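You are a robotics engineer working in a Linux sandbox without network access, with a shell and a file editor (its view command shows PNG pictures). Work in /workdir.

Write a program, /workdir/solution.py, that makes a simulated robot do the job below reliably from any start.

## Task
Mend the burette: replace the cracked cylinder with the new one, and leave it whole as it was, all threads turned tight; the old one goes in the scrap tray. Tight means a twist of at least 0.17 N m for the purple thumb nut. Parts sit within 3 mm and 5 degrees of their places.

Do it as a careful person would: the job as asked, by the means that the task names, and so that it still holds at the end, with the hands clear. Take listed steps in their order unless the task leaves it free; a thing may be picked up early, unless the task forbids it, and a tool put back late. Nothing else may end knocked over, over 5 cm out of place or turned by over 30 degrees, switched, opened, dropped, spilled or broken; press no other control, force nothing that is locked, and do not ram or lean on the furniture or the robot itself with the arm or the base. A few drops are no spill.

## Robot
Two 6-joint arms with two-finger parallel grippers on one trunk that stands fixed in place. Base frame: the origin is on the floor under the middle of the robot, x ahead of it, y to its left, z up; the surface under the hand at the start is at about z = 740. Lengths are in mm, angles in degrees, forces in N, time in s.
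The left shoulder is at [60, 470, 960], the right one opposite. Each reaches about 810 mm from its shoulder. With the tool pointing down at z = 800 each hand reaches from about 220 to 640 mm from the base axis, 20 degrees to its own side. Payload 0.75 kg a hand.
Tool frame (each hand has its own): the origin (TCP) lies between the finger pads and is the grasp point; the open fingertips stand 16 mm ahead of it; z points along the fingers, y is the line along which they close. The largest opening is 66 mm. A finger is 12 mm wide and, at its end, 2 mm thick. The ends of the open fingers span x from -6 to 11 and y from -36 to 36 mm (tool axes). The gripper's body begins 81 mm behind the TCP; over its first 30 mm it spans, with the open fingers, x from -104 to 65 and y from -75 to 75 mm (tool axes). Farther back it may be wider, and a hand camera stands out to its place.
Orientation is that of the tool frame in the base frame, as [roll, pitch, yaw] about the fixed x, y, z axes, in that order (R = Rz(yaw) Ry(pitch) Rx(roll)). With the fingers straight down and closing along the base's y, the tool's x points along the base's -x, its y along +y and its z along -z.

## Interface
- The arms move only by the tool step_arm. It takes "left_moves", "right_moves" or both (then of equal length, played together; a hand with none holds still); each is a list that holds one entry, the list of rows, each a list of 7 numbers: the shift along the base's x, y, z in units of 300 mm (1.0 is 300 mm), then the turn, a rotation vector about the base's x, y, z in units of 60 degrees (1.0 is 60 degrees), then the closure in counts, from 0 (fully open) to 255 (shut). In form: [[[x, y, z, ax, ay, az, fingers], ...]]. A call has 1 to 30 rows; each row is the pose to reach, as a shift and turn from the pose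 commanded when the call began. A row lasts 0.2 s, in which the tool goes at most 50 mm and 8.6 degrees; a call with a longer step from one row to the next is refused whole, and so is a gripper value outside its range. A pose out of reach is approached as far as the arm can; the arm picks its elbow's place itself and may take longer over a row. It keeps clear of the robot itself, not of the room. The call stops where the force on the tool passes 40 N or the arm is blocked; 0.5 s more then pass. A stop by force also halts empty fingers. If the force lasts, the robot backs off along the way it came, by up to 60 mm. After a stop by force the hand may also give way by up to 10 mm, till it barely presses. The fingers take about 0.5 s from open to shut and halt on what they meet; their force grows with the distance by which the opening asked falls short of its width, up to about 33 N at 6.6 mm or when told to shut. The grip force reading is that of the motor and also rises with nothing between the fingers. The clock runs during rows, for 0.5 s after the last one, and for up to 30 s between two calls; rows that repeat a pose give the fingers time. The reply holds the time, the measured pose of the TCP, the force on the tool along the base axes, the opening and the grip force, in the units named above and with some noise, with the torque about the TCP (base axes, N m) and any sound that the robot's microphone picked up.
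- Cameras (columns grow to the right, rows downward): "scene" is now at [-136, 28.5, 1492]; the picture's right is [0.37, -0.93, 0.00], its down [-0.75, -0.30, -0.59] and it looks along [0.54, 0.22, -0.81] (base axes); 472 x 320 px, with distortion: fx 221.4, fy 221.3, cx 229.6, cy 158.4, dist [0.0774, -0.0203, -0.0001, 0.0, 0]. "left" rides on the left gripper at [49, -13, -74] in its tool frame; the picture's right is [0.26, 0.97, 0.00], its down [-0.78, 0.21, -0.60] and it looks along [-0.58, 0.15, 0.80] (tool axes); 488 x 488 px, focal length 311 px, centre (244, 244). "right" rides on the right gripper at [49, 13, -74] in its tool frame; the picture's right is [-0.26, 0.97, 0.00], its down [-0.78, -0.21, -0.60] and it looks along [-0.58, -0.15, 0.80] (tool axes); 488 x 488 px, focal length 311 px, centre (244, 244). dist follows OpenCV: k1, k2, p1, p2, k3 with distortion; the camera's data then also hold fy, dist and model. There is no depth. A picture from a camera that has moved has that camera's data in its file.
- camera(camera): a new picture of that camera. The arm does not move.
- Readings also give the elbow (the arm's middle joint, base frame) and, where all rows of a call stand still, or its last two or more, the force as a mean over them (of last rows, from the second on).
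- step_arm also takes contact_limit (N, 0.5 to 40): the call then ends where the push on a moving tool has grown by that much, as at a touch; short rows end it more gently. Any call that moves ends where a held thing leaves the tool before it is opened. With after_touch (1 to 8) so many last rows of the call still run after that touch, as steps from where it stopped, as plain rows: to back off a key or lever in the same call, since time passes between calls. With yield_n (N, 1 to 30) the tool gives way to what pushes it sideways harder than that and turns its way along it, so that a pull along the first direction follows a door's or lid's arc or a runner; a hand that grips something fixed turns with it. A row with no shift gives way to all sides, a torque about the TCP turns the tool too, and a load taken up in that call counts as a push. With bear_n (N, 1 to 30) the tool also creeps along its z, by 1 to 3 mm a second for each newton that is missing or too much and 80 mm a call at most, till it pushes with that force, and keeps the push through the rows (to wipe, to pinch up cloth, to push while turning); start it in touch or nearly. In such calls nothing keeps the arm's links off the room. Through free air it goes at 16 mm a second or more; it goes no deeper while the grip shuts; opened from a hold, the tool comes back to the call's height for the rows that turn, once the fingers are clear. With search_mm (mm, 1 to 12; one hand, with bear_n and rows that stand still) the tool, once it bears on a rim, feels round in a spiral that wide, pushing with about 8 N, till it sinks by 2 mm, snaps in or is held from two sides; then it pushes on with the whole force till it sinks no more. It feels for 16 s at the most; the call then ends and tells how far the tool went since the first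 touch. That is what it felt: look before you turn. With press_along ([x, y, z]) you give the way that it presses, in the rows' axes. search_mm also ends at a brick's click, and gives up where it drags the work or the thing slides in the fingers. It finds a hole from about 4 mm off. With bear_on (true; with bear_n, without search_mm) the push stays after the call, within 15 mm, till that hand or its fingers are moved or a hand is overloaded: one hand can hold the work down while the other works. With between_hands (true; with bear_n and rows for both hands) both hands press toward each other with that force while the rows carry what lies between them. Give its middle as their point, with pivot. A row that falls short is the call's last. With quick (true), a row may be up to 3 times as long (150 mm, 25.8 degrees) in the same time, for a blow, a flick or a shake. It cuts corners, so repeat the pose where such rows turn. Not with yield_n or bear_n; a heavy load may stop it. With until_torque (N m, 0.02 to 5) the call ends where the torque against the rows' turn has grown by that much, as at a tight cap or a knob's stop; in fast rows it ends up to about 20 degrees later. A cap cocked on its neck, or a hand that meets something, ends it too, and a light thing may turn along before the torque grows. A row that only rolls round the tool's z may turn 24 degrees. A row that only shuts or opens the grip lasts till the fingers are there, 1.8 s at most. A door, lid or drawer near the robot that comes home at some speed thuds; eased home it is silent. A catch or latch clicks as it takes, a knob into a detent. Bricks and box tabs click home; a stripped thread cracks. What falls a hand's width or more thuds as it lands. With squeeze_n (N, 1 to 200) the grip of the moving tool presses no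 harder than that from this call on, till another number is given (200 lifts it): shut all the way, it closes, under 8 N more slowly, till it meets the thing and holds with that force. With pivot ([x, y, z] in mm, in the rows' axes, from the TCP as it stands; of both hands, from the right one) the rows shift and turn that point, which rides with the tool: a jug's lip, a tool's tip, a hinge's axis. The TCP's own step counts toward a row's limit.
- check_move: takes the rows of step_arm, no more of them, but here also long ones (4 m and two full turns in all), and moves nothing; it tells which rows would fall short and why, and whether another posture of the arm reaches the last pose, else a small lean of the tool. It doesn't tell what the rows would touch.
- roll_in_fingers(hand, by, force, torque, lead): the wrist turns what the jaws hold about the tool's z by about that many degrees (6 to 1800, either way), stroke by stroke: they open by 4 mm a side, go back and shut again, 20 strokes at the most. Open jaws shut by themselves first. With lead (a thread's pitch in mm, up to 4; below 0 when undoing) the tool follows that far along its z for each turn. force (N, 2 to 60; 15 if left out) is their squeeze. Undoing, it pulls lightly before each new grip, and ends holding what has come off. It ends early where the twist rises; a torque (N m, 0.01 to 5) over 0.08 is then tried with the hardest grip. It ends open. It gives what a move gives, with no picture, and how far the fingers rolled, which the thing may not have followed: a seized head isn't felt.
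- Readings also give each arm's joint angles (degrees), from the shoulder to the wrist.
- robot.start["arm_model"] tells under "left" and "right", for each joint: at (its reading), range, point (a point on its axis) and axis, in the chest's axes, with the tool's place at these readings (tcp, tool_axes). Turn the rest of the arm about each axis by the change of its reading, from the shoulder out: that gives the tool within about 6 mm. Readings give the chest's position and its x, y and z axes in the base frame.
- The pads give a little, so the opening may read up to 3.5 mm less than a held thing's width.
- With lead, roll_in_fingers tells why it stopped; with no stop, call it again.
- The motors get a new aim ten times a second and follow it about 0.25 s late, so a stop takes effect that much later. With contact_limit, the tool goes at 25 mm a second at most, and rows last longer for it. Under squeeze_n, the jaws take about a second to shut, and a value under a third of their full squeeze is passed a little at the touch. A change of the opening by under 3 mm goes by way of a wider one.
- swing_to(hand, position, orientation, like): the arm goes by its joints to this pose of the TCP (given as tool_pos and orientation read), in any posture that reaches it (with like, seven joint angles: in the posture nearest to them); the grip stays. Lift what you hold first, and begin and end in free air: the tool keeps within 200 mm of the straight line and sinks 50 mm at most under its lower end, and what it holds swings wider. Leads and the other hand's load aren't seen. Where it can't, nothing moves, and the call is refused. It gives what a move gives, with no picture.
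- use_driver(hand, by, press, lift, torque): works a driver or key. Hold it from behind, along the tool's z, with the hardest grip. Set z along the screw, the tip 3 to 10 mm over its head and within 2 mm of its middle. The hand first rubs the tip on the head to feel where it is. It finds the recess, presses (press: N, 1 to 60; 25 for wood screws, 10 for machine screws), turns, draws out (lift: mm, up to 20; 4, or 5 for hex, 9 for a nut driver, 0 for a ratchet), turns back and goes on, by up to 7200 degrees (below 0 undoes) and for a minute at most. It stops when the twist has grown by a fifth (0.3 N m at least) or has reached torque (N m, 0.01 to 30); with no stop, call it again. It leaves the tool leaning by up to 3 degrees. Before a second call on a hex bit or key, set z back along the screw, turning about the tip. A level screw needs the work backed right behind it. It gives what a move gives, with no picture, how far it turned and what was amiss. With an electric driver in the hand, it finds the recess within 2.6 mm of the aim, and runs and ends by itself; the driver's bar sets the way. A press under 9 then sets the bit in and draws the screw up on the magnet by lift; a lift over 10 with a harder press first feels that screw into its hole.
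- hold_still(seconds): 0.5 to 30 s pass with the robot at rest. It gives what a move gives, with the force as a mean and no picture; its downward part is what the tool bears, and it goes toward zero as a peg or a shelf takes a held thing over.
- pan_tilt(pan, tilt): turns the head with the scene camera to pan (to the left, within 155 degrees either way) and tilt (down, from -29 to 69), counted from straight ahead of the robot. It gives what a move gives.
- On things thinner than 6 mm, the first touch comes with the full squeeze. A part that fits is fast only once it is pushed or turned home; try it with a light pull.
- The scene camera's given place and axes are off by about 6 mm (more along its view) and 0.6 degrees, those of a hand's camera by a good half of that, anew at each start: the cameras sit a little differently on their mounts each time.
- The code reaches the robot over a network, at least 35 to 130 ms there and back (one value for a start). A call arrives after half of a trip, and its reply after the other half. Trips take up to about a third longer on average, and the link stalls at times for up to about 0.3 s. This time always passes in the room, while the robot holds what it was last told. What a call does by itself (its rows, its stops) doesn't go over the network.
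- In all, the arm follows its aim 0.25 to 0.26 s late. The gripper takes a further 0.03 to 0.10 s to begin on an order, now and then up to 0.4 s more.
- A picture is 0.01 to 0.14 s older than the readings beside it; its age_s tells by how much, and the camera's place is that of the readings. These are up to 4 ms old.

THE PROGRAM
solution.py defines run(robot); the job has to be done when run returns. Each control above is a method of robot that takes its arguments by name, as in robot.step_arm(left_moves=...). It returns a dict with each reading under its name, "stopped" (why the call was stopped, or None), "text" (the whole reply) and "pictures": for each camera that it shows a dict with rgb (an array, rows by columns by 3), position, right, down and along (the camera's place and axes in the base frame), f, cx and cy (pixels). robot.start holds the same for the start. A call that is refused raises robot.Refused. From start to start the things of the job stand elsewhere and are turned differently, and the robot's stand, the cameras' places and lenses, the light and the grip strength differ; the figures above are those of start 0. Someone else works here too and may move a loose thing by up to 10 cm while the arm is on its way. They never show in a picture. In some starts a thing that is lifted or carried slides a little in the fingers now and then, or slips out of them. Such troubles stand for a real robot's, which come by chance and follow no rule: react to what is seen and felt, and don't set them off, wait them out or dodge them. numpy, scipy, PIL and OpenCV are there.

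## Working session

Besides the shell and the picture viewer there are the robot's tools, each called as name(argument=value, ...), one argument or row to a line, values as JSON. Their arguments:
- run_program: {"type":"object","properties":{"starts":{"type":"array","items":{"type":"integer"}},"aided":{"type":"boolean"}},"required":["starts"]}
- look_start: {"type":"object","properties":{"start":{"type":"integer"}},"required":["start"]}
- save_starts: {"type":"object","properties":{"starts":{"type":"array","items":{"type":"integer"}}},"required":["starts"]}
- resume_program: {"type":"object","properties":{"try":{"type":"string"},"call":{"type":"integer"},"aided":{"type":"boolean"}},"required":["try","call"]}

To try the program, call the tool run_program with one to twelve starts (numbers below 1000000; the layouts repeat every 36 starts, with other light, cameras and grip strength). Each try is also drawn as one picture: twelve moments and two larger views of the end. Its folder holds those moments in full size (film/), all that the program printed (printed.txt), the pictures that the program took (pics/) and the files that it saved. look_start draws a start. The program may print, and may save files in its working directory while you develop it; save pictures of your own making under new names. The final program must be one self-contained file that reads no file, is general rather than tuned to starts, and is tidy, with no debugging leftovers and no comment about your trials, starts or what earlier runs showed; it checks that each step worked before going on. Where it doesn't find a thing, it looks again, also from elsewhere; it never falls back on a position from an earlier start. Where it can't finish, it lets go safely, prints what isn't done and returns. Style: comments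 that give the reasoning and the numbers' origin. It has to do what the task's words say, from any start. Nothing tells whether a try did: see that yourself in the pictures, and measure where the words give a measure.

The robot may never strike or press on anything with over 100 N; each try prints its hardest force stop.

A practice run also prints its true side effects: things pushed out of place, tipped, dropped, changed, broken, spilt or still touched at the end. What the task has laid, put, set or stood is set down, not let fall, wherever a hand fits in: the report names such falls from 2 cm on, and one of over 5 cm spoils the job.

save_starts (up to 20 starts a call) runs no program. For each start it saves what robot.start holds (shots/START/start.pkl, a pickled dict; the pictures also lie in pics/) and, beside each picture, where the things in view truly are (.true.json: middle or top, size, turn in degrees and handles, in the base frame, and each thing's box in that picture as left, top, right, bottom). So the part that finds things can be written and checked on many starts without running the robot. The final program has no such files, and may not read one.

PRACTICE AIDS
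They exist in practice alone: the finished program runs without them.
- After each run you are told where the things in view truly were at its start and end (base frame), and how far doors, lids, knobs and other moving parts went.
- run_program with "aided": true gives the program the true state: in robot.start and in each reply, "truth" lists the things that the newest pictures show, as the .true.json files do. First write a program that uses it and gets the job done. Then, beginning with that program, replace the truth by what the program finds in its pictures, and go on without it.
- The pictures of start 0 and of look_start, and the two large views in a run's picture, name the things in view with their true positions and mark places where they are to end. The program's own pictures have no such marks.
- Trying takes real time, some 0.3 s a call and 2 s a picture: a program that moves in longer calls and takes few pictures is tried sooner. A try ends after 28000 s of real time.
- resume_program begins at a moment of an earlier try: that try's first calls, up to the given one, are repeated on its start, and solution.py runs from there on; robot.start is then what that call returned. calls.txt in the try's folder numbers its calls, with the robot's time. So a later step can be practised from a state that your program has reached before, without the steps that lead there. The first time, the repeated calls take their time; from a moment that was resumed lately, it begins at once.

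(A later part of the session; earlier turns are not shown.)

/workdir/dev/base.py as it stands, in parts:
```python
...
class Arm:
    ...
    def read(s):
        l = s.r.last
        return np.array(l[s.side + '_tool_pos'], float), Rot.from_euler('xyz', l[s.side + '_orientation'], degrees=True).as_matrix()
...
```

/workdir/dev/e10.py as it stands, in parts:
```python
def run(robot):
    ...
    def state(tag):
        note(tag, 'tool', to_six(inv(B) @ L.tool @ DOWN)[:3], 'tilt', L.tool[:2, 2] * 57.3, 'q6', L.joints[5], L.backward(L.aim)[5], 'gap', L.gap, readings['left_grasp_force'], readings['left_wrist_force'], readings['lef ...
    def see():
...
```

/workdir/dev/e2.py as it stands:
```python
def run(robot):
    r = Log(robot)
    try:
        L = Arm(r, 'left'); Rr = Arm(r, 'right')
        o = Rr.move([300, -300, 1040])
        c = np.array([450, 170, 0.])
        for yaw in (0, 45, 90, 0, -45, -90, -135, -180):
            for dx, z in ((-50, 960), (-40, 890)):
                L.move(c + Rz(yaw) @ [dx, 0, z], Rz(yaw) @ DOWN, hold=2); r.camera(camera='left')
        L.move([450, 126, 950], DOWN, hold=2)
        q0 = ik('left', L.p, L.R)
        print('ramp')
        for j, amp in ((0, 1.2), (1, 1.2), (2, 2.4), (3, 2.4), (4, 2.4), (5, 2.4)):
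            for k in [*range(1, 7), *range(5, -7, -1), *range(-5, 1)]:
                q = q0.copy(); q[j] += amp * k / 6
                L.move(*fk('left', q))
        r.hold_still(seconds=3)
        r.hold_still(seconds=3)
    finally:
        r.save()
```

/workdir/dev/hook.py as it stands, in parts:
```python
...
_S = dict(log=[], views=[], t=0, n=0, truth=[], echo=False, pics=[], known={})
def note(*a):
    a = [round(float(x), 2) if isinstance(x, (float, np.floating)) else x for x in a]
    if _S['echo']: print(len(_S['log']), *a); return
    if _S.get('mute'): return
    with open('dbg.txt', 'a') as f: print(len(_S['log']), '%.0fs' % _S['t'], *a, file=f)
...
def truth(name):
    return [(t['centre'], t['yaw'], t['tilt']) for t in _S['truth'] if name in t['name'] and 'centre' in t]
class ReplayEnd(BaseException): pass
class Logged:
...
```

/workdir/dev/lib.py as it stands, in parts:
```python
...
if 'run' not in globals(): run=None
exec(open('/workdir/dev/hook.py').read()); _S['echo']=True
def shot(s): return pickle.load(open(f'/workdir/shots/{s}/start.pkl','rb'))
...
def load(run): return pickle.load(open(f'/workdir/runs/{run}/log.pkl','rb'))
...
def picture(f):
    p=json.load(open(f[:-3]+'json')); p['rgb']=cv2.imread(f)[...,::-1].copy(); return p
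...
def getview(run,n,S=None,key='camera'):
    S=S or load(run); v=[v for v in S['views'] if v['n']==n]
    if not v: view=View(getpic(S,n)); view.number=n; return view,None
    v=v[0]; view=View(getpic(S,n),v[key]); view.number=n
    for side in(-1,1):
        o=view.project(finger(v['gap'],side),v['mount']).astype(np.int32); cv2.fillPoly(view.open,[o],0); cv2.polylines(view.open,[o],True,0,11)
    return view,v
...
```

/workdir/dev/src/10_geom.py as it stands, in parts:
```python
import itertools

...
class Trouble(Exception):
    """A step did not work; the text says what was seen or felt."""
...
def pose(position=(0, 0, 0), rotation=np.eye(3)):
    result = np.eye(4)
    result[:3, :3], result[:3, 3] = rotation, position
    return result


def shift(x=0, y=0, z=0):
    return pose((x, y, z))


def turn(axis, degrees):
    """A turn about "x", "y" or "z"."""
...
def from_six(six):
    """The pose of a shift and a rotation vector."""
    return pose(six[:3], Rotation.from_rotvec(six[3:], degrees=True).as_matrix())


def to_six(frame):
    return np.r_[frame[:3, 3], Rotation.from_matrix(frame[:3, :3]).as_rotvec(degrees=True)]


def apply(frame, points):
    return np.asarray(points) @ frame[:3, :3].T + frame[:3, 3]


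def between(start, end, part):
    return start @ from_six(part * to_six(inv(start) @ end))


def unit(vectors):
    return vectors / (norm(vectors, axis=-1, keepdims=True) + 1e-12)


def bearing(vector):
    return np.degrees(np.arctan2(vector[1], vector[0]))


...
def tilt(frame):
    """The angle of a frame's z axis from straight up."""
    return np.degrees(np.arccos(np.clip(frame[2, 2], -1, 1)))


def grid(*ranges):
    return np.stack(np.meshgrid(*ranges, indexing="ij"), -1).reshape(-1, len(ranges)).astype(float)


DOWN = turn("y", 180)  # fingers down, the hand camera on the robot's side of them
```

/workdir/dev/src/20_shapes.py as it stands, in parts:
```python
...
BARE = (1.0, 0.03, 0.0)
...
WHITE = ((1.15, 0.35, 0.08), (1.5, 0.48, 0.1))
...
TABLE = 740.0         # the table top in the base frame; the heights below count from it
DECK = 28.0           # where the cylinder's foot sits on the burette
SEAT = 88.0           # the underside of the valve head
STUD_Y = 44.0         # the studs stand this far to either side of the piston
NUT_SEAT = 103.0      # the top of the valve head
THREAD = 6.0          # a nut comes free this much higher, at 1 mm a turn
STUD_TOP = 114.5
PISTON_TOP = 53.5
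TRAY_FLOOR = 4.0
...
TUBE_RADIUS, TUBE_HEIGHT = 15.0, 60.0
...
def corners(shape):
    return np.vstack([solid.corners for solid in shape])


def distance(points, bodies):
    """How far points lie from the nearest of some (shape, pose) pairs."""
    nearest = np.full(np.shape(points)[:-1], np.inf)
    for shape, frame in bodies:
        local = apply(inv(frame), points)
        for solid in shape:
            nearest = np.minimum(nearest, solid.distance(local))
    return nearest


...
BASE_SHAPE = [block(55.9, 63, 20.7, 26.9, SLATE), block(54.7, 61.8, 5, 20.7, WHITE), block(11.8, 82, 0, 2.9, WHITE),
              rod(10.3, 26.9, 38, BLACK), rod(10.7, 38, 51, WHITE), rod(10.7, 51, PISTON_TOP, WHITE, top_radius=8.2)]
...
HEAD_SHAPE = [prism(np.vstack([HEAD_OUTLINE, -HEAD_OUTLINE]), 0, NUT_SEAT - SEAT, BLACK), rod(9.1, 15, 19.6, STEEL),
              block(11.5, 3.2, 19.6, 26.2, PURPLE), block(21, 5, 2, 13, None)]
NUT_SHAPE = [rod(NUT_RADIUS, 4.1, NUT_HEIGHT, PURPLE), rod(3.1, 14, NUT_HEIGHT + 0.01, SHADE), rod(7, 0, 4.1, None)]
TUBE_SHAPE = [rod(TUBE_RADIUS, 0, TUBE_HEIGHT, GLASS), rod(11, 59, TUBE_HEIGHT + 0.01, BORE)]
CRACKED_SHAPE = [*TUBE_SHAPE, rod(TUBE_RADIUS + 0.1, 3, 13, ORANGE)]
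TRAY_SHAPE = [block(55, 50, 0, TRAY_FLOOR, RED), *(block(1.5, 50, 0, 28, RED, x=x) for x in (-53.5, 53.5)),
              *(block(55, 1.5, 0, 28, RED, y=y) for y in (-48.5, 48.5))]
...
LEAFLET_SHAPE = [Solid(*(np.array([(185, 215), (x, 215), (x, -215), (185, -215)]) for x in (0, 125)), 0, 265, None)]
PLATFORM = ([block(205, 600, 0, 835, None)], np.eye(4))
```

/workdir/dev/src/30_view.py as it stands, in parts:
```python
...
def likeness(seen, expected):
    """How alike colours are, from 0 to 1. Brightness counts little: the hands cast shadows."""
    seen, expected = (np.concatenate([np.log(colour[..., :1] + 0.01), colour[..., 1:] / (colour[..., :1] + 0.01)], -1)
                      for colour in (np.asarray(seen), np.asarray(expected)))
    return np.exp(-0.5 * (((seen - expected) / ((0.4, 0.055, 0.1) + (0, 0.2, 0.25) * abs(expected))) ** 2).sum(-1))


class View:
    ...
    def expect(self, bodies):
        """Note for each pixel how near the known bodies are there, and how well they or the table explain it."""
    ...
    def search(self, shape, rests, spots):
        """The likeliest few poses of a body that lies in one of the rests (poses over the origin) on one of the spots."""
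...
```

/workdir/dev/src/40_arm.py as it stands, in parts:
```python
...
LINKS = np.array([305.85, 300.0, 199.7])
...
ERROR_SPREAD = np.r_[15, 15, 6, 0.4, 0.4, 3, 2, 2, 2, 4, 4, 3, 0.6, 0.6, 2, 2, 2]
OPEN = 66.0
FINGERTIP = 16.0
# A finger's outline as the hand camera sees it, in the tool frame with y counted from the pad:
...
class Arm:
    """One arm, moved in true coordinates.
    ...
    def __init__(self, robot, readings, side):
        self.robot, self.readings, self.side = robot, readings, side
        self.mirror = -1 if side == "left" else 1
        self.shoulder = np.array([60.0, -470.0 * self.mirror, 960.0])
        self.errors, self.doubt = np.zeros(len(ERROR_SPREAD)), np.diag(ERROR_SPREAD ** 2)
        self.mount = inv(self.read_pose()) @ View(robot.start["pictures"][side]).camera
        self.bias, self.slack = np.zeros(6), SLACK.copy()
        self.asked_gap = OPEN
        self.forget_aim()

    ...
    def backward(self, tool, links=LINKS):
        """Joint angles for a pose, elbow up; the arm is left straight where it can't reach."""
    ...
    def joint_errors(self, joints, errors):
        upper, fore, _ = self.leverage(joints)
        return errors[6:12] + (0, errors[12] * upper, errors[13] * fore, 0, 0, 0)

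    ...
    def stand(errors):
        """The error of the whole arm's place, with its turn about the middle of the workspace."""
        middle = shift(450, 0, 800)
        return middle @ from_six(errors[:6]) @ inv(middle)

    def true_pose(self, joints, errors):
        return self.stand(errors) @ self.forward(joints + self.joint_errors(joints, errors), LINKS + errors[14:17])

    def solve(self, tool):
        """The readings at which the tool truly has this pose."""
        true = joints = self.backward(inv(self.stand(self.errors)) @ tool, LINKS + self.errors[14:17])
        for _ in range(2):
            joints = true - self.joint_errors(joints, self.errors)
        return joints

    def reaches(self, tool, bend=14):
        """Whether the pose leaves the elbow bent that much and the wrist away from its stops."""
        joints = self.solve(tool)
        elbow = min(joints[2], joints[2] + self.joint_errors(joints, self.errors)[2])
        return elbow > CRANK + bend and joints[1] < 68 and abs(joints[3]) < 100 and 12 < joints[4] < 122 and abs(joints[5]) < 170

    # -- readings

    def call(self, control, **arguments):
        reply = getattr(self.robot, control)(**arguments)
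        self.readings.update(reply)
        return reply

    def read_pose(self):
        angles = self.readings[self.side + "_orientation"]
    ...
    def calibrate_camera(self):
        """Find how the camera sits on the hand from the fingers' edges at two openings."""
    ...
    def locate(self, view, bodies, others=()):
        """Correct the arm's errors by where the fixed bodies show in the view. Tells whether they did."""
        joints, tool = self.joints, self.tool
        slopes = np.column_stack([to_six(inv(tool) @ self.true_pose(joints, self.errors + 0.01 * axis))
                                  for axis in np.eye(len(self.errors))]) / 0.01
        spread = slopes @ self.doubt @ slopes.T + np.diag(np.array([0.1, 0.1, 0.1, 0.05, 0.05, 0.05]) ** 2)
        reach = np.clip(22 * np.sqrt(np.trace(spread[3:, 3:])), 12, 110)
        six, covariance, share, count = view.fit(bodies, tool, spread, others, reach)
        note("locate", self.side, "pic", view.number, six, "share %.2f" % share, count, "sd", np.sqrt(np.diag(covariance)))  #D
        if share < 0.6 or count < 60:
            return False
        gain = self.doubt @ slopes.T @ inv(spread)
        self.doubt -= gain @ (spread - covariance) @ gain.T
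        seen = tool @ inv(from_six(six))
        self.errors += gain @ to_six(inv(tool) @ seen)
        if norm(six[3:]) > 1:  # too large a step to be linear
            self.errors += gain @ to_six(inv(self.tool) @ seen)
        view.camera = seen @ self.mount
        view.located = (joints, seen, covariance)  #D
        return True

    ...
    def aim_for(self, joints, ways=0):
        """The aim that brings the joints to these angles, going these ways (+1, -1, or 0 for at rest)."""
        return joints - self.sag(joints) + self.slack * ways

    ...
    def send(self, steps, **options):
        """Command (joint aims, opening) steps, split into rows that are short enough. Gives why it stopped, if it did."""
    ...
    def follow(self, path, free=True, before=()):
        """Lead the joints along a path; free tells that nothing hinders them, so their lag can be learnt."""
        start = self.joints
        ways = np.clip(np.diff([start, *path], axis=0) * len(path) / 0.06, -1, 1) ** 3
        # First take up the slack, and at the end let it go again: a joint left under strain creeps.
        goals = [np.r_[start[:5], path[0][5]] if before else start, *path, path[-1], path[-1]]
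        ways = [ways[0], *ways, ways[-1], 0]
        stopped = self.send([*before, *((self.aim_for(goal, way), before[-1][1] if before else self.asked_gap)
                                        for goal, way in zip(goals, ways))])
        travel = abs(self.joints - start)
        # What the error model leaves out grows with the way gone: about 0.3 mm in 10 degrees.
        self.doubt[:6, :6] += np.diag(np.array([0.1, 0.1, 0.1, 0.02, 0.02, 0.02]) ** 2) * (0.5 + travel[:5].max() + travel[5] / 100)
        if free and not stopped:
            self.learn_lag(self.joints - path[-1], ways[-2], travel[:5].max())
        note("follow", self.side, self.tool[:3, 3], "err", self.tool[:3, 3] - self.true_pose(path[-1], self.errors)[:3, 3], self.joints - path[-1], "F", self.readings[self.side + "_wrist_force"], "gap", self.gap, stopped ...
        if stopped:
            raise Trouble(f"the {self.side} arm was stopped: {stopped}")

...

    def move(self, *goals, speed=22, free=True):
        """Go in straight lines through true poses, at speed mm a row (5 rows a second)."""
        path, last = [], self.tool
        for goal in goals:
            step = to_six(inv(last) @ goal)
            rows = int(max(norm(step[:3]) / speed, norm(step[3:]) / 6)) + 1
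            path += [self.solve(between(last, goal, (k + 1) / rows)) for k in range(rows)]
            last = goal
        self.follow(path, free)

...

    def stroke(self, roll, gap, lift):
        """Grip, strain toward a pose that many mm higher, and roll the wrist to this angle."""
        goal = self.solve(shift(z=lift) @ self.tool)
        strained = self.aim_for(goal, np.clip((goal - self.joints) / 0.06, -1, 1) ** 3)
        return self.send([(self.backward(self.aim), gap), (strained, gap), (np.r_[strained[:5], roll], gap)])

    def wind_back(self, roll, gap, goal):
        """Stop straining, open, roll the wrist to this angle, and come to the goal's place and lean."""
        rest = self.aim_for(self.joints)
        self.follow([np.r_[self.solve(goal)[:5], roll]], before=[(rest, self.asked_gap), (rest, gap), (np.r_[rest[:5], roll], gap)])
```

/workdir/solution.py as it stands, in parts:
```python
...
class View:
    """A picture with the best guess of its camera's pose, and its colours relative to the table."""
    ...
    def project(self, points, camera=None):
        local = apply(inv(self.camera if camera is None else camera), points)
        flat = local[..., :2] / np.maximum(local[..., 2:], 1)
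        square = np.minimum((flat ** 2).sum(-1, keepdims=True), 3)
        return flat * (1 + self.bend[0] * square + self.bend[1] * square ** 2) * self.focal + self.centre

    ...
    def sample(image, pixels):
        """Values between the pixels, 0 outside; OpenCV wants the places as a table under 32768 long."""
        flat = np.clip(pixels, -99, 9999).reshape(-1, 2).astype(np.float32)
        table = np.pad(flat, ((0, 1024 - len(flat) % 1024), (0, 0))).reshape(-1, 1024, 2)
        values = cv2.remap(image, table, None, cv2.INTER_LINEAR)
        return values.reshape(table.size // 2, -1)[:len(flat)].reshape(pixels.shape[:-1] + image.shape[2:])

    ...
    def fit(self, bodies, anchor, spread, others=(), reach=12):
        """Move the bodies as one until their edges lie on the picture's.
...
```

```bash
cd /workdir && python3 - <<'E'
import re
s=open('dev/src/40_arm.py').read()
old=s[s.index('    def solve(self, tool):'):s.index('    # -- readings')]
new='''    def overreach(self, tool):
        """By how many mm the wrist would lie too far from the shoulder; below 0 where the pose is in reach."""
        upper, fore, hand = LINKS + self.errors[14:17]
        bend = LEAST_BEND + self.errors[8] + self.errors[13]
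        return (norm(apply(tool, (0, 0, -hand)) - apply(self.stand(self.errors), self.shoulder))
                - (upper + fore) * np.cos(np.radians(bend / 2)))

    def within_reach(self, tool, pivot=(0, 0, 10)):
        """The pose, leant outward about a point of the tool frame as little as it takes to reach it."""
        point = apply(tool, pivot)
        for _ in range(8):
            excess = self.overreach(tool)
            if excess < 0.05:
                break
            lever = apply(tool, (0, 0, -LINKS[2])) - point
            lean = unit(np.cross(lever, self.shoulder - point)) * min(np.degrees(excess / norm(lever)), 15)
            tool = pose(point) @ from_six(np.r_[0, 0, 0, lean]) @ pose(-point) @ tool
        return tool

    def solve(self, tool):
        """The readings at which the tool truly has this pose, or the nearest one in reach."""
        true = joints = self.backward(inv(self.stand(self.errors)) @ self.within_reach(tool), LINKS + self.errors[14:17])
        for _ in range(2):
            joints = true - self.joint_errors(joints, self.errors)
        return joints

    def facing(self, point):
        """An upright frame at the point with its x away from the shoulder: there the wrist needs no roll."""
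        return pose(point) @ turn("z", bearing(point - self.shoulder))

    def surface(self, gap):
        """Points on the fingers, and on the gripper's body and the camera, both made 6 mm larger than they are."""
        along, across, outward, side = grid(np.linspace(0, 1, 13), np.linspace(0, 1, 4), (0, 0.5, 1), (-1, 1)).T
        fingers = np.c_[-4 - 34 * along + (13 + 52 * along) * across, side * (gap / 2 + (2.5 + 40 * along) * outward),
                        FINGERTIP - 97 * along]
        body = grid(np.linspace(-110, 71, 13), np.linspace(-81, 81, 12), [-75])
        camera = grid(np.linspace(-36, 36, 7), np.linspace(-29, 29, 6), (-30, -10, 10))
        return np.vstack([fingers, body, apply(self.mount, camera)])

'''
s=s.replace(old,new)
s=s.replace('''OPEN = 66.0
''','''# With the elbow straighter than this, the joints' friction reads as a force near the 40 N stop.
LEAST_BEND = 20.0
OPEN = 66.0
''')
old=s[s.index('    def move(self, *goals'):s.index('    def stroke(self')]
new='''    def line(self, start, end, speed=25):
        """Joint angles along the straight way between two true poses, at speed mm a row (5 rows a second)."""
        step = to_six(inv(start) @ end)
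        rows = int(max(norm(step[:3]) / speed, norm(step[3:]) / 6)) + 1
        return [self.solve(between(start, end, (k + 1) / rows)) for k in range(rows)]

    def move(self, goal, speed=25, free=True):
        self.follow(self.line(self.tool, goal, speed), free)

    def settle(self, goal, within=0.7):
        """Move, and correct till the readings are that near the goal."""
        goal = self.within_reach(goal)
        for _ in range(6):
            miss = to_six(inv(self.tool) @ goal)
            if norm(miss[:3] * (1, 1, 0.6)) < within and norm(miss[3:]) < within:
                break
            self.move(goal)

'''
s=s.replace(old,new)
open('dev/src/40_arm.py','w').write(s)
E
cat > dev/src/50_bench.py <<'E'

# ---------------------------------------------------------------------------------------------
# The bench: what stands where, looking at it, and moving about without touching it
# ---------------------------------------------------------------------------------------------

ROOM = 12.0                        # kept free around a travelling hand, which trails by up to 10 mm
HEADROOM = TABLE + TUBE_HEIGHT     # a travelling hand takes this for the table: a cylinder may be put anywhere
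SPINS = [turn("z", degrees) for degrees in range(0, 360, 15)]


def spread(shift_x, shift_y, shift_z, turn_x=0.01, turn_y=0.01, turn_z=0.01):
    return np.diag(np.array([shift_x, shift_y, shift_z, turn_x, turn_y, turn_z]) ** 2)


class Part:
    """A thing that can be moved, with the pose in which it was last seen.

    The fingers close on its width at the height `waist`, which lies `depth` ahead of the TCP. It
    comes free `entry` above its seat on the burette.
    """

    def __init__(self, name, shape, seat=None, entry=0, width=0, waist=0, depth=0, is_round=False):
        self.name, self.shape, self.frame, self.seat, self.entry = name, shape, seat, seat, entry
        self.width, self.waist, self.depth, self.is_round = width, waist, depth, is_round
        self.radius = norm(corners(shape)[:, :2], axis=1).max()

    def grip(self, lean=0, yaw=0):
        """The tool's pose in the part's frame; it leans about the line along which the fingers close."""
        return shift(z=self.waist) @ turn("z", yaw) @ turn("y", -lean) @ DOWN @ shift(z=-self.depth)

    def fitted(self, frame):
        """Whether, in that pose, the part is on the piston or the studs."""
        return self.seat is not None and norm((frame - self.seat)[:2, 3]) < 4 and (frame - self.seat)[2, 3] < self.entry


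class Bench:
    def __init__(self, robot):
        self.readings = dict(robot.start)
        self.arms = [Arm(robot, self.readings, side) for side in ("left", "right")]
        self.arm, self.ready = None, set()    # the one arm that is over the table; those that know their errors
        self.held, self.in_hand = None, None  # the part in its fingers, and that part's pose in the tool frame
        self.parts, self.fixtures = [], [PLATFORM]

    def bodies(self, *without):
        if self.held:
            self.held.frame = self.arm.tool @ self.in_hand
        return [*self.fixtures, *((part.shape, part.frame) for part in self.parts if part.frame is not None and part not in without)]

    # -- the scene camera

    def overview(self, pan):
        """A picture of the table from the head; the tilt puts the middle of the arms' reach in its middle."""
        self.arms[0].call("pan_tilt", pan=pan, tilt=52)
        view = View(self.arms[0].call("camera", camera="scene")["pictures"]["scene"])
        view.number = _S["n"]  #D
        return view

    def survey(self):
        """Find the burette, which from now on defines the coordinates, and what stands around it."""
        for arm in self.arms:
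            arm.move(arm.home, speed=40)
        for pan in (5, -15, 25):
            view = self.overview(pan)
            view.expect(self.fixtures)
            for frame in view.search(WHOLE_SHAPE, [turn("z", degrees) for degrees in range(-90, 90, 10)],
                                     grid(range(280, 650, 6), range(-400, 400, 6), [TABLE]))[:3]:
                six, _, share, count = view.fit([(WHOLE_SHAPE, frame)], frame, spread(5, 5, 0.01, turn_z=6), reach=4)
                note("burette", to_six(frame @ from_six(six)), share, count)  #D
                if share > 0.6:
                    self.furnish(view, frame @ from_six(six))
                    return
        raise Trouble("the burette is not in sight")

    def furnish(self, view, burette):
        self.burette = burette
        self.fixtures = [(BASE_SHAPE, burette), PLATFORM, *self.leaflet(view)]
        self.nuts = [Part(f"{side} thumb nut", NUT_SHAPE, burette @ shift(0, y, NUT_SEAT + THREAD), STUD_TOP - NUT_SEAT - THREAD,
                          24, 9.5, 10.5, True) for side, y in (("right", -STUD_Y), ("left", STUD_Y))]
        self.head = Part("valve head", HEAD_SHAPE, burette @ shift(z=SEAT), STUD_TOP - SEAT, 36, 7.5, 11)
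        self.old, self.new = (Part(name, shape, burette @ shift(z=DECK), PISTON_TOP - DECK, 30, 48, 8, True)
                              for name, shape in (("cracked cylinder", CRACKED_SHAPE), ("new cylinder", TUBE_SHAPE)))
        self.tray = Part("scrap tray", TRAY_SHAPE)
        self.new.frame = None
        self.parts = [*self.nuts, self.head, self.old, self.new, self.tray]
        for part in (self.tray, self.new):
            part.frame = next(iter(self.candidates(view, part)), None)
            note(part.name, part.frame is not None and to_six(part.frame))  #D
        # For places 5 mm apart: how far the bare table goes on around each.
        places = grid(range(150, 800, 5), range(-500, 600, 5), [TABLE])
        bare = likeness(view.sample(view.colour, view.project(places)), BARE) > 0.1
        margins = 5 * cv2.distanceTransform(cv2.medianBlur(bare.reshape(130, -1).astype(np.uint8), 3), cv2.DIST_L2, 5).ravel()
        self.bare = np.c_[places, margins][(margins > 25) & (places[:, 0] % 15 == 0) & (places[:, 1] % 15 == 0)]

    def leaflet(self, view):
        """The leaflet behind the burette, if there is one: its foot is a long line between table and white paper."""
        guesses = grid(range(60, 330, 5), range(-150, 151, 20), range(-36, 37, 2))
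        x, y, angle = guesses.T[:, :, None]
        cos, sin = np.cos(np.radians(angle)), np.sin(np.radians(angle))
        green = np.minimum(1.5 * likeness(view.colour, BARE), 1).astype(np.float32)
        paper = likeness(view.colour, WHITE[1]).astype(np.float32)

        def beside(image, behind, along=np.linspace(-205, 205, 24)):
            offsets = np.stack([x + behind * cos - along * sin, y + behind * sin + along * cos, 0 * x * along], -1)
            return view.sample(image, view.project(self.burette[:3, 3] + offsets))

        score = ((beside(green, -9) * (beside(paper, 9) - beside(green, 9))).mean(1)
                 - 0.15 * beside(paper, 15, np.array([-225, 225])).mean(1))
        x, y, angle = guesses[score.argmax()]
        note("leaflet", x, y, angle, score.max())  #D
        return [(LEAFLET_SHAPE, pose(self.burette[:3, 3] + (x, y, 0)) @ turn("z", angle))] if score.max() > 0.25 else []

    # -- the hand camera

    def use(self, arm):
        """Let this arm take over the table. The first time, it learns its errors by looking at the burette."""
        if self.arm is not arm:
            self.withdraw()
            self.arm = arm
        if arm in self.ready:
            return
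        looks, calibrated = 0, False
        for away, yaw in ((290, 0), (220, 60), (220, -60), (260, 20), (200, -30), (200, 30)):
            self.travel(self.vantage(apply(self.burette, (0, 0, 50)), away, yaw))
            calibrated = calibrated or arm.calibrate_camera()
            looks += self.look().anchored
            if looks == 3:
                self.ready.add(arm)
                return
        raise Trouble(f"the {arm.side} hand's camera does not make out the burette")

    def withdraw(self):
        if self.arm:
            self.travel(self.arm.home)
            self.arm = None

    def vantage(self, point, away, yaw):
        """A pose with the point that far from the camera, in the open part of the picture beyond the fingertips."""
        camera = self.arm.mount[:3, 3]
        target = camera + away * unit((-20, 0, 60) - camera)
        return self.above(self.arm.within_reach(self.arm.facing(point) @ turn("z", yaw) @ DOWN @ pose(-target), target))

    def look(self):
        view = self.arm.look()
        base, *others = self.bodies()
        view.anchored = self.arm.locate(view, [base], others)
        return view

    def measure(self, view, part, frame, doubt=6):
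        """Fit the part to the picture, starting from a pose that is good to `doubt` mm. Tells whether it is there."""
        reach = np.clip(2.5 * doubt * view.focal / norm(frame[:3, 3] - view.camera[:3, 3]), 10, 45)
        six, _, share, count = view.fit([(part.shape, frame)], frame, spread(doubt, doubt, 2, turn_z=0.01 if part.is_round else doubt),
                                        self.bodies(part), reach)
        note("measure", part.name, "pic", view.number, six, "share %.2f" % share, count, to_six(inv(self.burette) @ frame @ from_six(six)), truth(part.name))  #D
        if share < 0.55 or count < 20:
            return False
        part.frame = frame @ from_six(six)
        return True

    def candidates(self, view, part):
        """Poses on the table in which the part may be showing."""
        view.expect(self.bodies(part))
        rests = [np.eye(4)] if part.is_round else [turn("z", degrees) for degrees in range(-90, 90, 15)]
        return view.search(part.shape, rests, grid(range(220, 750, 4), range(-450, 550, 4), [TABLE]))

    def spot(self, view, part):
        """Look for the part where it was, then all over the picture."""
        if part.frame is not None and self.measure(view, part, part.frame):
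            return True
        return any(self.measure(view, part, frame) for frame in self.candidates(view, part))

    def find(self, part):
        """Look for the part from several sides, first around its last place, then around the burette."""
        middles = [self.burette[:3, 3] + (x, y, 0) for x, y in ((0, -170), (0, 170), (-120, 0), (100, 0))]
        if part.frame is not None:
            middles.insert(0, np.r_[part.frame[:2, 3], TABLE])
        for middle, yaw in itertools.product(middles, (0, 60, -60)):
            if not self.held and not (self.arm and self.arm.overreach(pose(middle) @ DOWN) < 150):
                self.use(min(self.arms, key=lambda arm: norm(middle - arm.shoulder)))
            self.travel(self.vantage(middle, 310, yaw))
            if self.spot(self.look(), part):
                return
        raise Trouble(f"the {part.name} is nowhere to be seen")

    # -- moving about

    def clearance(self, tool):
        """How much room the working hand and its load have in that pose."""
        points = self.arm.surface(self.arm.gap)
        if self.held:
            points = np.vstack([points, apply(self.in_hand, surface(self.held.shape[0]))])
        points = apply(tool, points)
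        return min(distance(points, self.bodies(self.held)).min(), points[:, 2].min() - HEADROOM)

    def above(self, tool):
        """The lowest pose straight over this one with room to travel."""
        for rise in range(0, 200, 4):
            if self.clearance(self.arm.within_reach(shift(z=rise) @ tool)) > ROOM + 1:
                return shift(z=rise) @ tool
        raise Trouble("there is no room for the hand")

    def travel(self, goal):
        """Go straight up, across by the joints as low as there is room, and straight down."""
        arm, start = self.arm, self.arm.tool
        for level in np.arange(min(start[2, 3], goal[2, 3]), TABLE + 400, 12):
            up, over = (shift(z=max(0, level - end[2, 3])) @ end for end in (start, goal))
            first, last = arm.solve(up), arm.solve(over)
            across = np.linspace(first, last, int(norm((over - up)[:3, 3]) / 12 + abs(last - first)[3:].max() / 12) + 2)
            if all(self.clearance(arm.true_pose(joints, arm.errors)) > ROOM for joints in across):
                arm.follow([*arm.line(start, up), last, *arm.line(over, goal)])
                return
        raise Trouble("there is no free way for the hand")
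E
cat > dev/src/60_job.py <<'E'

# ---------------------------------------------------------------------------------------------
# The job
# ---------------------------------------------------------------------------------------------

SLIP_ON = 16.0   # the fingers open this much wider than a part
SQUEEZE = 5.0    # and ask for this much less: about 20 N, firm but no danger to glass
STROKE = 160.0   # the wrist rolls this far either way, 15 degrees short of its stops
TIGHT = 0.17     # N m, from the task


class Job(Bench):

    # -- choosing grips and places

    def strain(self, arm, part, frame, grip):
        """How awkward it is to hold the part in that pose with that grip; infinite where it won't do."""
        tool = frame @ grip
        spare = -max(arm.overreach(tool), arm.overreach(shift(z=part.entry * part.fitted(frame) + 4) @ tool))
        if spare < 0:
            return np.inf
        _, shoulder, _, twist, wrist, roll = arm.solve(tool)
        if shoulder > 67 or abs(twist) > 100 or not 15 < wrist < 120 or abs(roll) > 150:
            return np.inf
        points = apply(tool, arm.surface(part.width + SLIP_ON))
        room = distance(points, self.bodies(part)).min()
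        if room < 2 or points[:, 2].min() < min(frame[2, 3], TABLE) + 0.5:
            return np.inf
        return abs(roll) / 150 + 12 / room + max(0, 20 - spare) / 7

    def easiest(self, arm, part, frames, grip):
        """The least strain over these poses of the part, which may spin if it is round, and the pose that has it."""
        frames = [frame @ spin for frame in frames for spin in (SPINS if part.is_round else SPINS[:1])]
        strains = [self.strain(arm, part, frame, grip) for frame in frames]
        return min(strains), frames[np.argmin(strains)]

    def carry_plan(self, part, source, target):
        """The best way to take the part from one pose to another in one grip: cost, arm, grip, and pose at the source."""
        best = np.inf, None, None, None
        for lean, arm, yaw in itertools.product(sorted(range(-42, 43, 6), key=abs), self.arms, (0,) if part.is_round else (-90, 90)):
            cost, grip = (lean / 12) ** 2 + 3 * (arm is not self.arm) + 2 * (lean < 0), part.grip(lean, yaw)
            if cost < best[0]:
                strain, frame = self.easiest(arm, part, [source], grip)
                if cost + strain < best[0]:
                    cost += strain + self.easiest(arm, part, [target], grip)[0]
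                    best = min(best, (cost, arm, grip, frame), key=lambda plan: plan[0])
        return best

    def free_places(self, part, arms):
        """A few places on the bare table for the part, best first: roomy, near the burette and in these arms' reach."""
        places, margins = self.bare[:, :3], self.bare[:, 3]
        room = np.minimum(margins + 10, distance(places + (0, 0, 10), self.bodies(part))) - part.radius
        far = np.max([norm((places - arm.shoulder)[:, :2], axis=1) for arm in arms], axis=0)
        costs = norm(places - self.burette[:3, 3], axis=1) + 3 * np.maximum(far - 550, 0) + np.maximum(60 - room, 0) ** 2 / 5
        best = []
        for place in places[np.argsort(costs)]:
            if len(best) < 4 and all(norm(place - other) > 40 for other in best):
                best.append(place)
        return [pose(place, self.burette[:3, :3]) for place in best]

    def route(self, part, target):
        """The next carry toward the target (None for any free place): arm, grip, and poses at the source and the end.

        Where no single grip does well at both ends, the part is set down on the way.
        """
        if target is None:
            arm = min(self.arms, key=lambda arm: norm(part.frame[:3, 3] - arm.shoulder))
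            plans = [(*self.carry_plan(part, part.frame, place), place) for place in self.free_places(part, [arm])[:2]]
        else:
            plans = [(*self.carry_plan(part, part.frame, target), target)]
            if plans[0][0] > 14:
                arms = {min(self.arms, key=lambda arm: norm(end[:3, 3] - arm.shoulder)) for end in (part.frame, target)}
                for place in self.free_places(part, arms):
                    if norm((place - part.frame)[:3, 3]) > 30:
                        cost, *plan = self.carry_plan(part, part.frame, place)
                        plans.append((cost + self.carry_plan(part, place, target)[0] + 5, *plan, place))
        cost, *plan = min(plans, key=lambda plan: plan[0])
        note("route", part.name, [(round(p[0], 1), p[1] and p[1].side, p[1] and round(180 - tilt(p[2])), p[4][:2, 3]) for p in plans])  #D
        if cost == np.inf:
            raise Trouble(f"no grip on the {part.name} is free and in reach")
        return plan

    # -- taking and putting

    def check_hold(self):
        """Make sure that the part is still between the fingers, and see how it sits there: it may slide."""
        part, arm = self.held, self.arm
        if arm.gap < part.width - 3.5:
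            raise Trouble(f"the {part.name} is not between the fingers")
        view, pads = self.look(), shift(z=part.depth)
        six, _, share, count = view.fit([(part.shape, arm.tool @ self.in_hand)], arm.tool @ pads, spread(2, 0.4, 2, 0.6, 4, 0.6),
                                        self.bodies(part), 18)
        note("inhand", part.name, "pic", view.number, six, "share %.2f" % share, count, "at", to_six(inv(self.burette) @ arm.tool @ pads @ from_six(six) @ inv(pads) @ self.in_hand), truth(part.name))  #D
        if share > 0.45:
            self.in_hand = pads @ from_six(six) @ inv(pads) @ self.in_hand
        return view

    def confirm(self, part):
        """Look at the part that the hand is about to take: someone may have moved it."""
        before, view = part.frame, self.look()
        if part.fitted(part.frame):
            if not view.anchored:
                raise Trouble("the hand's camera has lost the burette")
            return
        if not self.spot(view, part):
            self.find(part)
        change = to_six(inv(before) @ part.frame)
        if norm(change[:3]) > 25 or (norm(change[3:]) > 15 and not part.is_round):
            raise Trouble(f"the {part.name} is not where it was")
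        if part.is_round:
            part.frame = pose(part.frame[:3, 3], before[:3, :3])

    def take(self, part, grip):
        arm = self.arm
        arm.grip(part.width + SLIP_ON)
        self.travel(self.above(shift(z=30) @ part.frame @ grip))
        self.confirm(part)
        arm.move(shift(z=corners(part.shape)[:, 2].max() - part.waist + 16) @ part.frame @ grip)
        self.confirm(part)
        arm.settle(part.frame @ grip, 1)
        self.confirm(part)
        arm.settle(part.frame @ grip, 1)
        # The closing fingers bring the part to their middle.
        in_hand = pose((inv(arm.tool) @ part.frame @ grip)[:3, 3] * (1, 0, 1)) @ inv(grip)
        arm.grip(part.width - SQUEEZE)
        self.held, self.in_hand = part, in_hand
        if abs(arm.gap - part.width) > 3:
            raise Trouble(f"the fingers closed to {arm.gap} mm on the {part.name}")
        if part.fitted(part.frame):
            arm.move(shift(z=part.entry + 8) @ part.frame @ inv(in_hand), speed=5, free=False)

    def let_go(self):
        part, arm = self.held, self.arm
        rest = arm.aim_for(arm.joints)
        part.frame, self.held = arm.tool @ self.in_hand, None
        arm.send([(rest, arm.asked_gap), *[(rest, part.width + SLIP_ON)] * 3])
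        arm.move(self.above(shift(z=35) @ arm.tool), speed=12)

    def lower(self, place, height, speed=3):
        """Lead the held part to that height over a place, where it may touch. Gives the height that it has then."""
        self.arm.move(shift(z=height) @ place @ inv(self.in_hand), speed, free=False)
        self.check_hold()
        return (self.arm.tool @ self.in_hand - place)[2, 3]

    def insert(self, place):
        """Slide the held part down the piston or the studs, with only tenths of a mm of play."""
        part, arm = self.held, self.arm
        for _ in range(5):
            for _ in range(2):
                arm.settle(shift(z=part.entry + 3) @ place @ inv(self.in_hand))
                self.check_hold()
            arm.settle(shift(z=part.entry + 3) @ place @ inv(self.in_hand))
            if self.lower(place, part.entry - 6) < part.entry - 2.5 and self.lower(place, -2.5) < 1.5:
                return
            arm.move(shift(z=part.entry + 8) @ place @ inv(self.in_hand), speed=5, free=False)
        raise Trouble(f"the {part.name} does not go down to its seat")

    def put(self, place):
        """Set the held part down at the place, let go, and see that it is there."""
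        part, arm = self.held, self.arm
        strain, place = self.easiest(arm, part, [place], inv(self.in_hand))
        note("put", part.name, strain, place[:3, 3])  #D
        if strain == np.inf:
            raise Trouble(f"the {part.name} can't be set down as it is held")
        self.travel(self.above(shift(z=part.entry * part.fitted(place) + 8) @ place @ inv(self.in_hand)))
        view = self.check_hold()
        if part.fitted(place):
            self.insert(place)
        else:
            if self.in_tray(place):
                if not self.spot(view, self.tray):
                    self.find(self.tray)
                if norm((self.tray.frame - place)[:2, 3]) > 20:
                    raise Trouble("the scrap tray is not where it was")
            arm.settle(shift(z=8) @ place @ inv(self.in_hand), 2)
            self.check_hold()
            self.lower(place, -3.5, speed=4)
        self.let_go()
        part.frame = place
        if not self.measure(self.look(), part, place, 2 if part.fitted(place) else 4):
            note("NOT SEEN after put", part.name)  #D

    def in_tray(self, frame):
        return self.tray.frame is not None and (abs(apply(inv(self.tray.frame), frame[:3, 3])) < (40, 35, 10)).all()

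    def recover(self, trouble):
        """After a step that failed: get the hand clear, and find the part if it has left the fingers."""
        print(f"Trying again: {trouble}")
        note("TROUBLE", trouble)  #D
        part, arm = self.held, self.arm
        if part and abs(arm.gap - part.width) > 3:
            self.let_go()
            self.find(part)
        elif arm:
            if not part:
                arm.grip(max(arm.asked_gap, arm.gap + 10))
            arm.move(self.above(arm.tool), speed=10, free=False)

    def bring(self, part, where):
        """Get the part to its "seat", into the "tray", or "aside" on the table."""
        for _ in range(8):
            try:
                target = {"seat": part.seat, "tray": self.tray.frame @ shift(z=TRAY_FLOOR), "aside": None}[where]
                if part in self.nuts and where == "aside" and not self.held and part.fitted(part.frame):
                    self.undo(part)
                if self.held:
                    places = [target] * (target is not None) + self.free_places(part, [self.arm])
                    place = next((place for place in places if self.easiest(self.arm, part, [place], inv(self.in_hand))[0] < np.inf), places[0])
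                else:
                    arm, grip, part.frame, place = self.route(part, target)
                    if arm not in self.ready:
                        self.use(arm)
                        continue
                    self.use(arm)
                    self.take(part, grip)
                self.put(place)
                if target is None or place is target:
                    return
            except Trouble as trouble:
                self.recover(trouble)
        raise Trouble(f"the {part.name} could not be moved")

    # -- the nuts

    def nut_height(self, nut):
        """Look how many mm, and so turns, the nut on its stud stands over the valve head."""
        view = self.look()
        frame = pose(np.r_[nut.seat[:2, 3], nut.frame[2, 3]])
        six, _, share, count = view.fit([(nut.shape, frame)], frame, spread(0.3, 0.3, 5, 1, 1), self.bodies(nut), 20)
        note("nut", "pic", view.number, six, "share %.2f" % share, count, "height", frame[2, 3] + six[2] - nut.seat[2, 3] + THREAD, truth("nut"))  #D
        if share < 0.5:
            raise Trouble(f"the {nut.name} is not seen on its stud")
        nut.frame = frame @ shift(z=six[2])
        return nut.frame[2, 3] - nut.seat[2, 3] + THREAD

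    def around(self, nut):
        """The tool's pose with the fingers around the nut and the wrist's axis along the stud."""
        return self.arm.facing(nut.frame[:3, 3]) @ nut.grip() @ shift(z=1.5)

    def reach_for(self, nut):
        """Bring the open fingers of the nearer arm around the nut. Gives the nut's height."""
        self.use(min(self.arms, key=lambda arm: norm(nut.seat[:3, 3] - arm.shoulder) - 10 * (arm is self.arm)))
        self.arm.grip(nut.width + SLIP_ON)
        self.travel(self.above(shift(z=25) @ self.around(nut)))
        self.nut_height(nut)
        self.arm.settle(self.around(nut), 1)
        return self.nut_height(nut)

    def regrip(self, nut, roll):
        """Let the nut go and roll the wrist back; off the middle, the fingers would knock against it on the way."""
        arm, goal = self.arm, self.around(nut)
        if norm(apply(inv(arm.tool), apply(nut.frame, (0, 0, nut.waist)))[:2]) > 3:
            arm.send([(arm.aim_for(arm.joints), nut.width + SLIP_ON)] * 3)
            arm.settle(goal @ turn("z", bearing((inv(goal) @ arm.tool)[:, 0])), 1.5)
        arm.wind_back(roll, nut.width + 12, goal)
        arm.settle(goal @ turn("z", bearing((inv(goal) @ arm.tool)[:, 0])), 1.8)

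    def undo(self, nut):
        """Turn the nut anticlockwise while pulling lightly, till it follows the pull. Ends holding it."""
        self.reach_for(nut)
        arm = self.arm
        for _ in range(14):
            self.regrip(nut, STROKE * arm.mirror)
            arm.stroke(-STROKE * arm.mirror, nut.width - 7, 5)
            self.state("undo")  #D
            if self.nut_height(nut) > THREAD + 1.5:
                self.held, self.in_hand = nut, shift(z=(arm.tool - nut.frame @ nut.grip())[2, 3]) @ inv(nut.grip())
                arm.move(shift(z=15) @ arm.tool, speed=5, free=False)
                self.check_hold()
                return
        raise Trouble(f"the {nut.name} does not come off")

    def twist(self):
        """The clockwise twist that the hand exerts, as the mean of some readings: one alone is off by 0.03 N m."""
        return np.mean([self.arm.call("hold_still", seconds=0.5)[self.arm.side + "_ft_torque"][2] for _ in range(4)])

    def tighten(self, nut):
        """Run the nut down in whole strokes, then in small steps till the twist is well over what is asked."""
        height = self.reach_for(nut)
        arm, reckoned = self.arm, min(height, THREAD)
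        for _ in range(16):
            self.regrip(nut, -STROKE * arm.mirror)
            # Fingers that slip on a tight nut walk off it, so a whole stroke must end before it is home.
            if height > 2 or min(height, reckoned) > 1.15:
                arm.stroke(STROKE * arm.mirror, nut.width - 3, -2)
                reckoned -= 2 * STROKE / 360
                self.state("run")  #D
            elif self.pull_tight(nut):
                break
            height = self.nut_height(nut)
        else:
            raise Trouble(f"the {nut.name} does not come tight")
        arm.send([(arm.aim_for(arm.joints), arm.asked_gap), *[(arm.aim_for(arm.joints), nut.width + SLIP_ON)] * 3])
        arm.move(self.above(shift(z=25) @ arm.tool), speed=12)
        if self.nut_height(nut) > 1.5:
            raise Trouble(f"the {nut.name} has jammed above the valve head")

    def pull_tight(self, nut):
        """One stroke in small steps with the full grip. Tells whether the nut came tight.

        From home on, the twist grows by 0.006 N m a degree. The reading holds 0.04 N m of friction.
        """
        arm = self.arm
        arm.grip(nut.width - 12)
        while arm.joints[5] * arm.mirror < STROKE - 10:
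            if arm.send([(arm.backward(arm.aim) + (0, 0, 0, 0, 0, 12 * arm.mirror), arm.asked_gap)] * 2):
                break
            self.state("tighten")  #D
            if self.readings[arm.side + "_ft_torque"][2] > TIGHT:
                twist = self.twist()
                note("twist", twist)  #D
                if twist > TIGHT + 0.1:
                    return True
            if norm(apply(inv(arm.tool), apply(nut.frame, (0, 0, nut.waist)))[:2]) > 3.5:
                break
        return False

    def state(self, tag):  #D
        arm = self.arm  #D
        note(tag, "tool", apply(inv(self.burette), arm.tool[:3, 3]), "tilt", arm.tool[:2, 2] * 57.3, "q6", arm.joints[5], "gap", arm.gap, *(self.readings[arm.side + k] for k in ("_grasp_force", "_wrist_force", "_ft_torque")))  #D

    def fasten(self, nut):
        for _ in range(4):
            try:
                if not nut.fitted(nut.frame):
                    self.bring(nut, "seat")
                self.tighten(nut)
                return
            except Trouble as trouble:
                self.recover(trouble)
        raise Trouble(f"the {nut.name} could not be fastened")

    def mend(self):
        self.survey()
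        for part in (self.tray, self.new):
            if part.frame is None:
                self.find(part)
        for part in (*self.nuts, self.head):
            self.bring(part, "aside")
        self.bring(self.old, "tray")
        self.bring(self.new, "seat")
        self.bring(self.head, "seat")
        for nut in reversed(self.nuts):
            self.fasten(nut)
        self.withdraw()


def run(robot):
    Job(robot).mend()
    print("Done")
E
python3 - <<'E'
s=open('/workdir/dev/src/20_shapes.py').read()
s=s.replace('''def distance(points, bodies):''','''def surface(solid):
    """Points on a solid's edges and underside, close enough that no stud gets between them."""
    rim = np.linspace(solid.edge_from, solid.edge_to, 8 if len(solid.corners) < 20 else 3)[:-1].reshape(-1, 3)
    return np.vstack([rim, rim[rim[:, 2] == rim[:, 2].min()] * (0.4, 0.8, 0)])


def moved(shape, y, z):
    result = copy.deepcopy(shape)
    for solid in result:
        solid.offsets = solid.offsets + solid.normals @ (0, y, z)
        solid.corners, solid.edge_from, solid.edge_to = (points + (0, y, z) for points in (solid.corners, solid.edge_from, solid.edge_to))
    return result


def distance(points, bodies):''')
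s=s.replace('''TRAY_SHAPE =''','''WHOLE_SHAPE = BASE_SHAPE + moved(HEAD_SHAPE, 0, SEAT) + moved(NUT_SHAPE, STUD_Y, NUT_SEAT) + moved(NUT_SHAPE, -STUD_Y, NUT_SEAT)
TRAY_SHAPE =''')
open('/workdir/dev/src/20_shapes.py','w').write(s)
s=open('/workdir/dev/src/10_geom.py').read()
s=s.replace('import itertools','import copy\nimport itertools')
open('/workdir/dev/src/10_geom.py','w').write(s)
s=open('/workdir/dev/src/40_arm.py').read()
s=s.replace('''        self.errors, self.doubt =''','''        self.home = shift(290, -400 * self.mirror, 1040) @ DOWN  # out of the other arm's way and the scene camera's
        self.errors, self.doubt =''')
open('/workdir/dev/src/40_arm.py','w').write(s)
s=open('/workdir/dev/hook.py').read()
s=s.replace("if name in t['name']","if name.replace('left ','').replace('right ','') in t['name']")
open('/workdir/dev/hook.py','w').write(s)
E
cat > dev/mk.sh <<'E'
#!/bin/sh
cd /workdir; { cat dev/src/*.py; [ -n "$1" ] && echo "REPLAY = ('$1', $2)"; cat dev/hook.py; } > solution.py
E
chmod +x dev/mk.sh
```

```text
(no output)
```

```bash
cd /workdir && python3 - <<'E'
s=open('/workdir/dev/src/50_bench.py').read()
s=s.replace('''        self.new.frame = None
''','''        self.new.frame = None
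        for nut in self.nuts:
            nut.frame = nut.seat @ shift(z=-THREAD)
''')
open('/workdir/dev/src/50_bench.py','w').write(s)
E
cat > dev/plan_test.py <<'E'
import sys; exec(open('/workdir/dev/lib.py').read())
_note=note
def note(*a):
    if a[0] in('route','leaflet','burette'): _note(*a)
for r in sorted(glob.glob('runs/017*'))[int(sys.argv[1]):int(sys.argv[2])]:
    print(r); S=load(r[5:]); view,_=getview('',1,S); t0=_time.time()
    job=Job(Logged(None,(r[5:],0))); job.overview=lambda pan:view
    for a in job.arms: a.move=lambda *a,**k:None
    job.survey()
    for part,where in [(p,None) for p in (*job.nuts,job.head)]+[(job.old,job.tray.frame@shift(z=4))]+[(p,p.seat) for p in (job.new,job.head,*job.nuts[::-1])]:
        if part.frame is None: continue
        try:
          for k in range(3):
            job.arm,grip,f,part.frame=job.route(part,where)
            if where is None or part.frame is where: break
        except Trouble as e: print(e); part.frame=where if where is not None else job.free_places(part,[job.arms[1]])[0]
    print(_time.time()-t0)
E
python3 dev/plan_test.py 0 3 | sed 's/np.float64//g; s/array//g'
```

```text
runs/017_start1
0 burette [454.92  26.14 740.     0.    -0.    -1.15] 0.97 29
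0 leaflet 230.0 -30.0 0.0 0.7
0 route right thumb nut [((8.8), 'right', 12, ([315., -15.])), ((9.1), 'right', 12, ([300.,  30.]))]
0 route left thumb nut [((6.7), 'left', 0, ([315.,  75.])), ((7.0), 'left', 0, ([450., 180.]))]
0 route valve head [((3.1), 'left', 12, ([525., 225.])), ((3.1), 'left', 12, ([450., 240.]))]
0 route cracked cylinder [((7.9), 'right', 18, ([ 536., -174.]))]
0 route new cylinder [((4.7), 'right', 18, ([454.92,  26.14]))]
0 route valve head [((6.1), 'left', 12, ([454.92,  26.14]))]
0 route left thumb nut [((1.9), 'left', 0, ([455.8 ,  70.13]))]
0 route right thumb nut [((4.6), 'left', 18, ([454.04, -17.85]))]
6.1243696212768555
runs/017_start10
0 burette [444.02 118.62 740.     0.     0.     0.15] 0.85 44
0 leaflet 130.0 30.0 4.0 0.58
0 route right thumb nut [((6.7), 'left', 0, ([315.,  45.])), ((6.7), 'left', 0, ([315., 195.]))]
0 route left thumb nut [((3.8), 'left', 0, ([315., 195.])), ((4.2), 'left', 0, ([300., 150.]))]
0 route valve head [((2.1), 'left', 0, ([420., 330.])), ((2.2), 'left', 0, ([360., 315.]))]
0 route cracked cylinder [((4.1), 'left', 18, ([408., -66.]))]
0 route new cylinder [((16.2), 'right', 36, ([444.02, 118.62])), ((13.9), 'right', 12, ([270., -30.])), ((14.2), 'right', 12, ([255.,  15.])), ((13.5), 'right', 12, ([285., -75.])), ((14.2), 'right', 12, ([255.,  60.]))]
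0 route new cylinder [((4.9), 'left', 6, ([444.02, 118.62]))]
0 route valve head [((2.1), 'left', 0, ([444.02, 118.62]))]
0 route left thumb nut [((2.0), 'left', 0, ([443.9 , 162.62]))]
0 route right thumb nut [((1.9), 'left', 0, ([444.13,  74.62]))]
8.991214752197266
runs/017_start11
0 burette [504.56 110.47 740.    -0.    -0.     0.07] 0.89 34
0 leaflet 245.0 -50.0 0.0 0.72
0 route right thumb nut [((9.6), 'left', 6, ([360., 150.])), ((9.4), 'left', 6, ([360.,  75.]))]
0 route left thumb nut [((3.8), 'left', 0, ([375., 180.])), ((3.7), 'left', 0, ([510., 270.]))]
0 route valve head [((2.4), 'left', 6, ([375., 285.])), ((2.4), 'left', 6, ([390., 330.]))]
0 route cracked cylinder [(inf, None, None, ([ 604., -122.])), ((13.9), 'left', 0, ([330.,   0.])), ((13.6), 'left', 6, ([375.,   0.])), ((14.0), 'left', 6, ([330., -45.])), ((14.5), 'left', 12, ([405., -30.]))]
0 route cracked cylinder [((7.0), 'right', 18, ([ 604., -122.]))]
0 route new cylinder [((9.8), 'left', 24, ([504.56, 110.47]))]
0 route valve head [((2.4), 'left', 6, ([504.56, 110.47]))]
0 route left thumb nut [((1.9), 'left', 0, ([504.51, 154.47]))]
0 route right thumb nut [((3.0), 'left', 12, ([504.62,  66.47]))]
9.129802942276001
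```

```bash
cd /workdir && dev/mk.sh && python3 -c "import solution"
```

```text
(no output)
```

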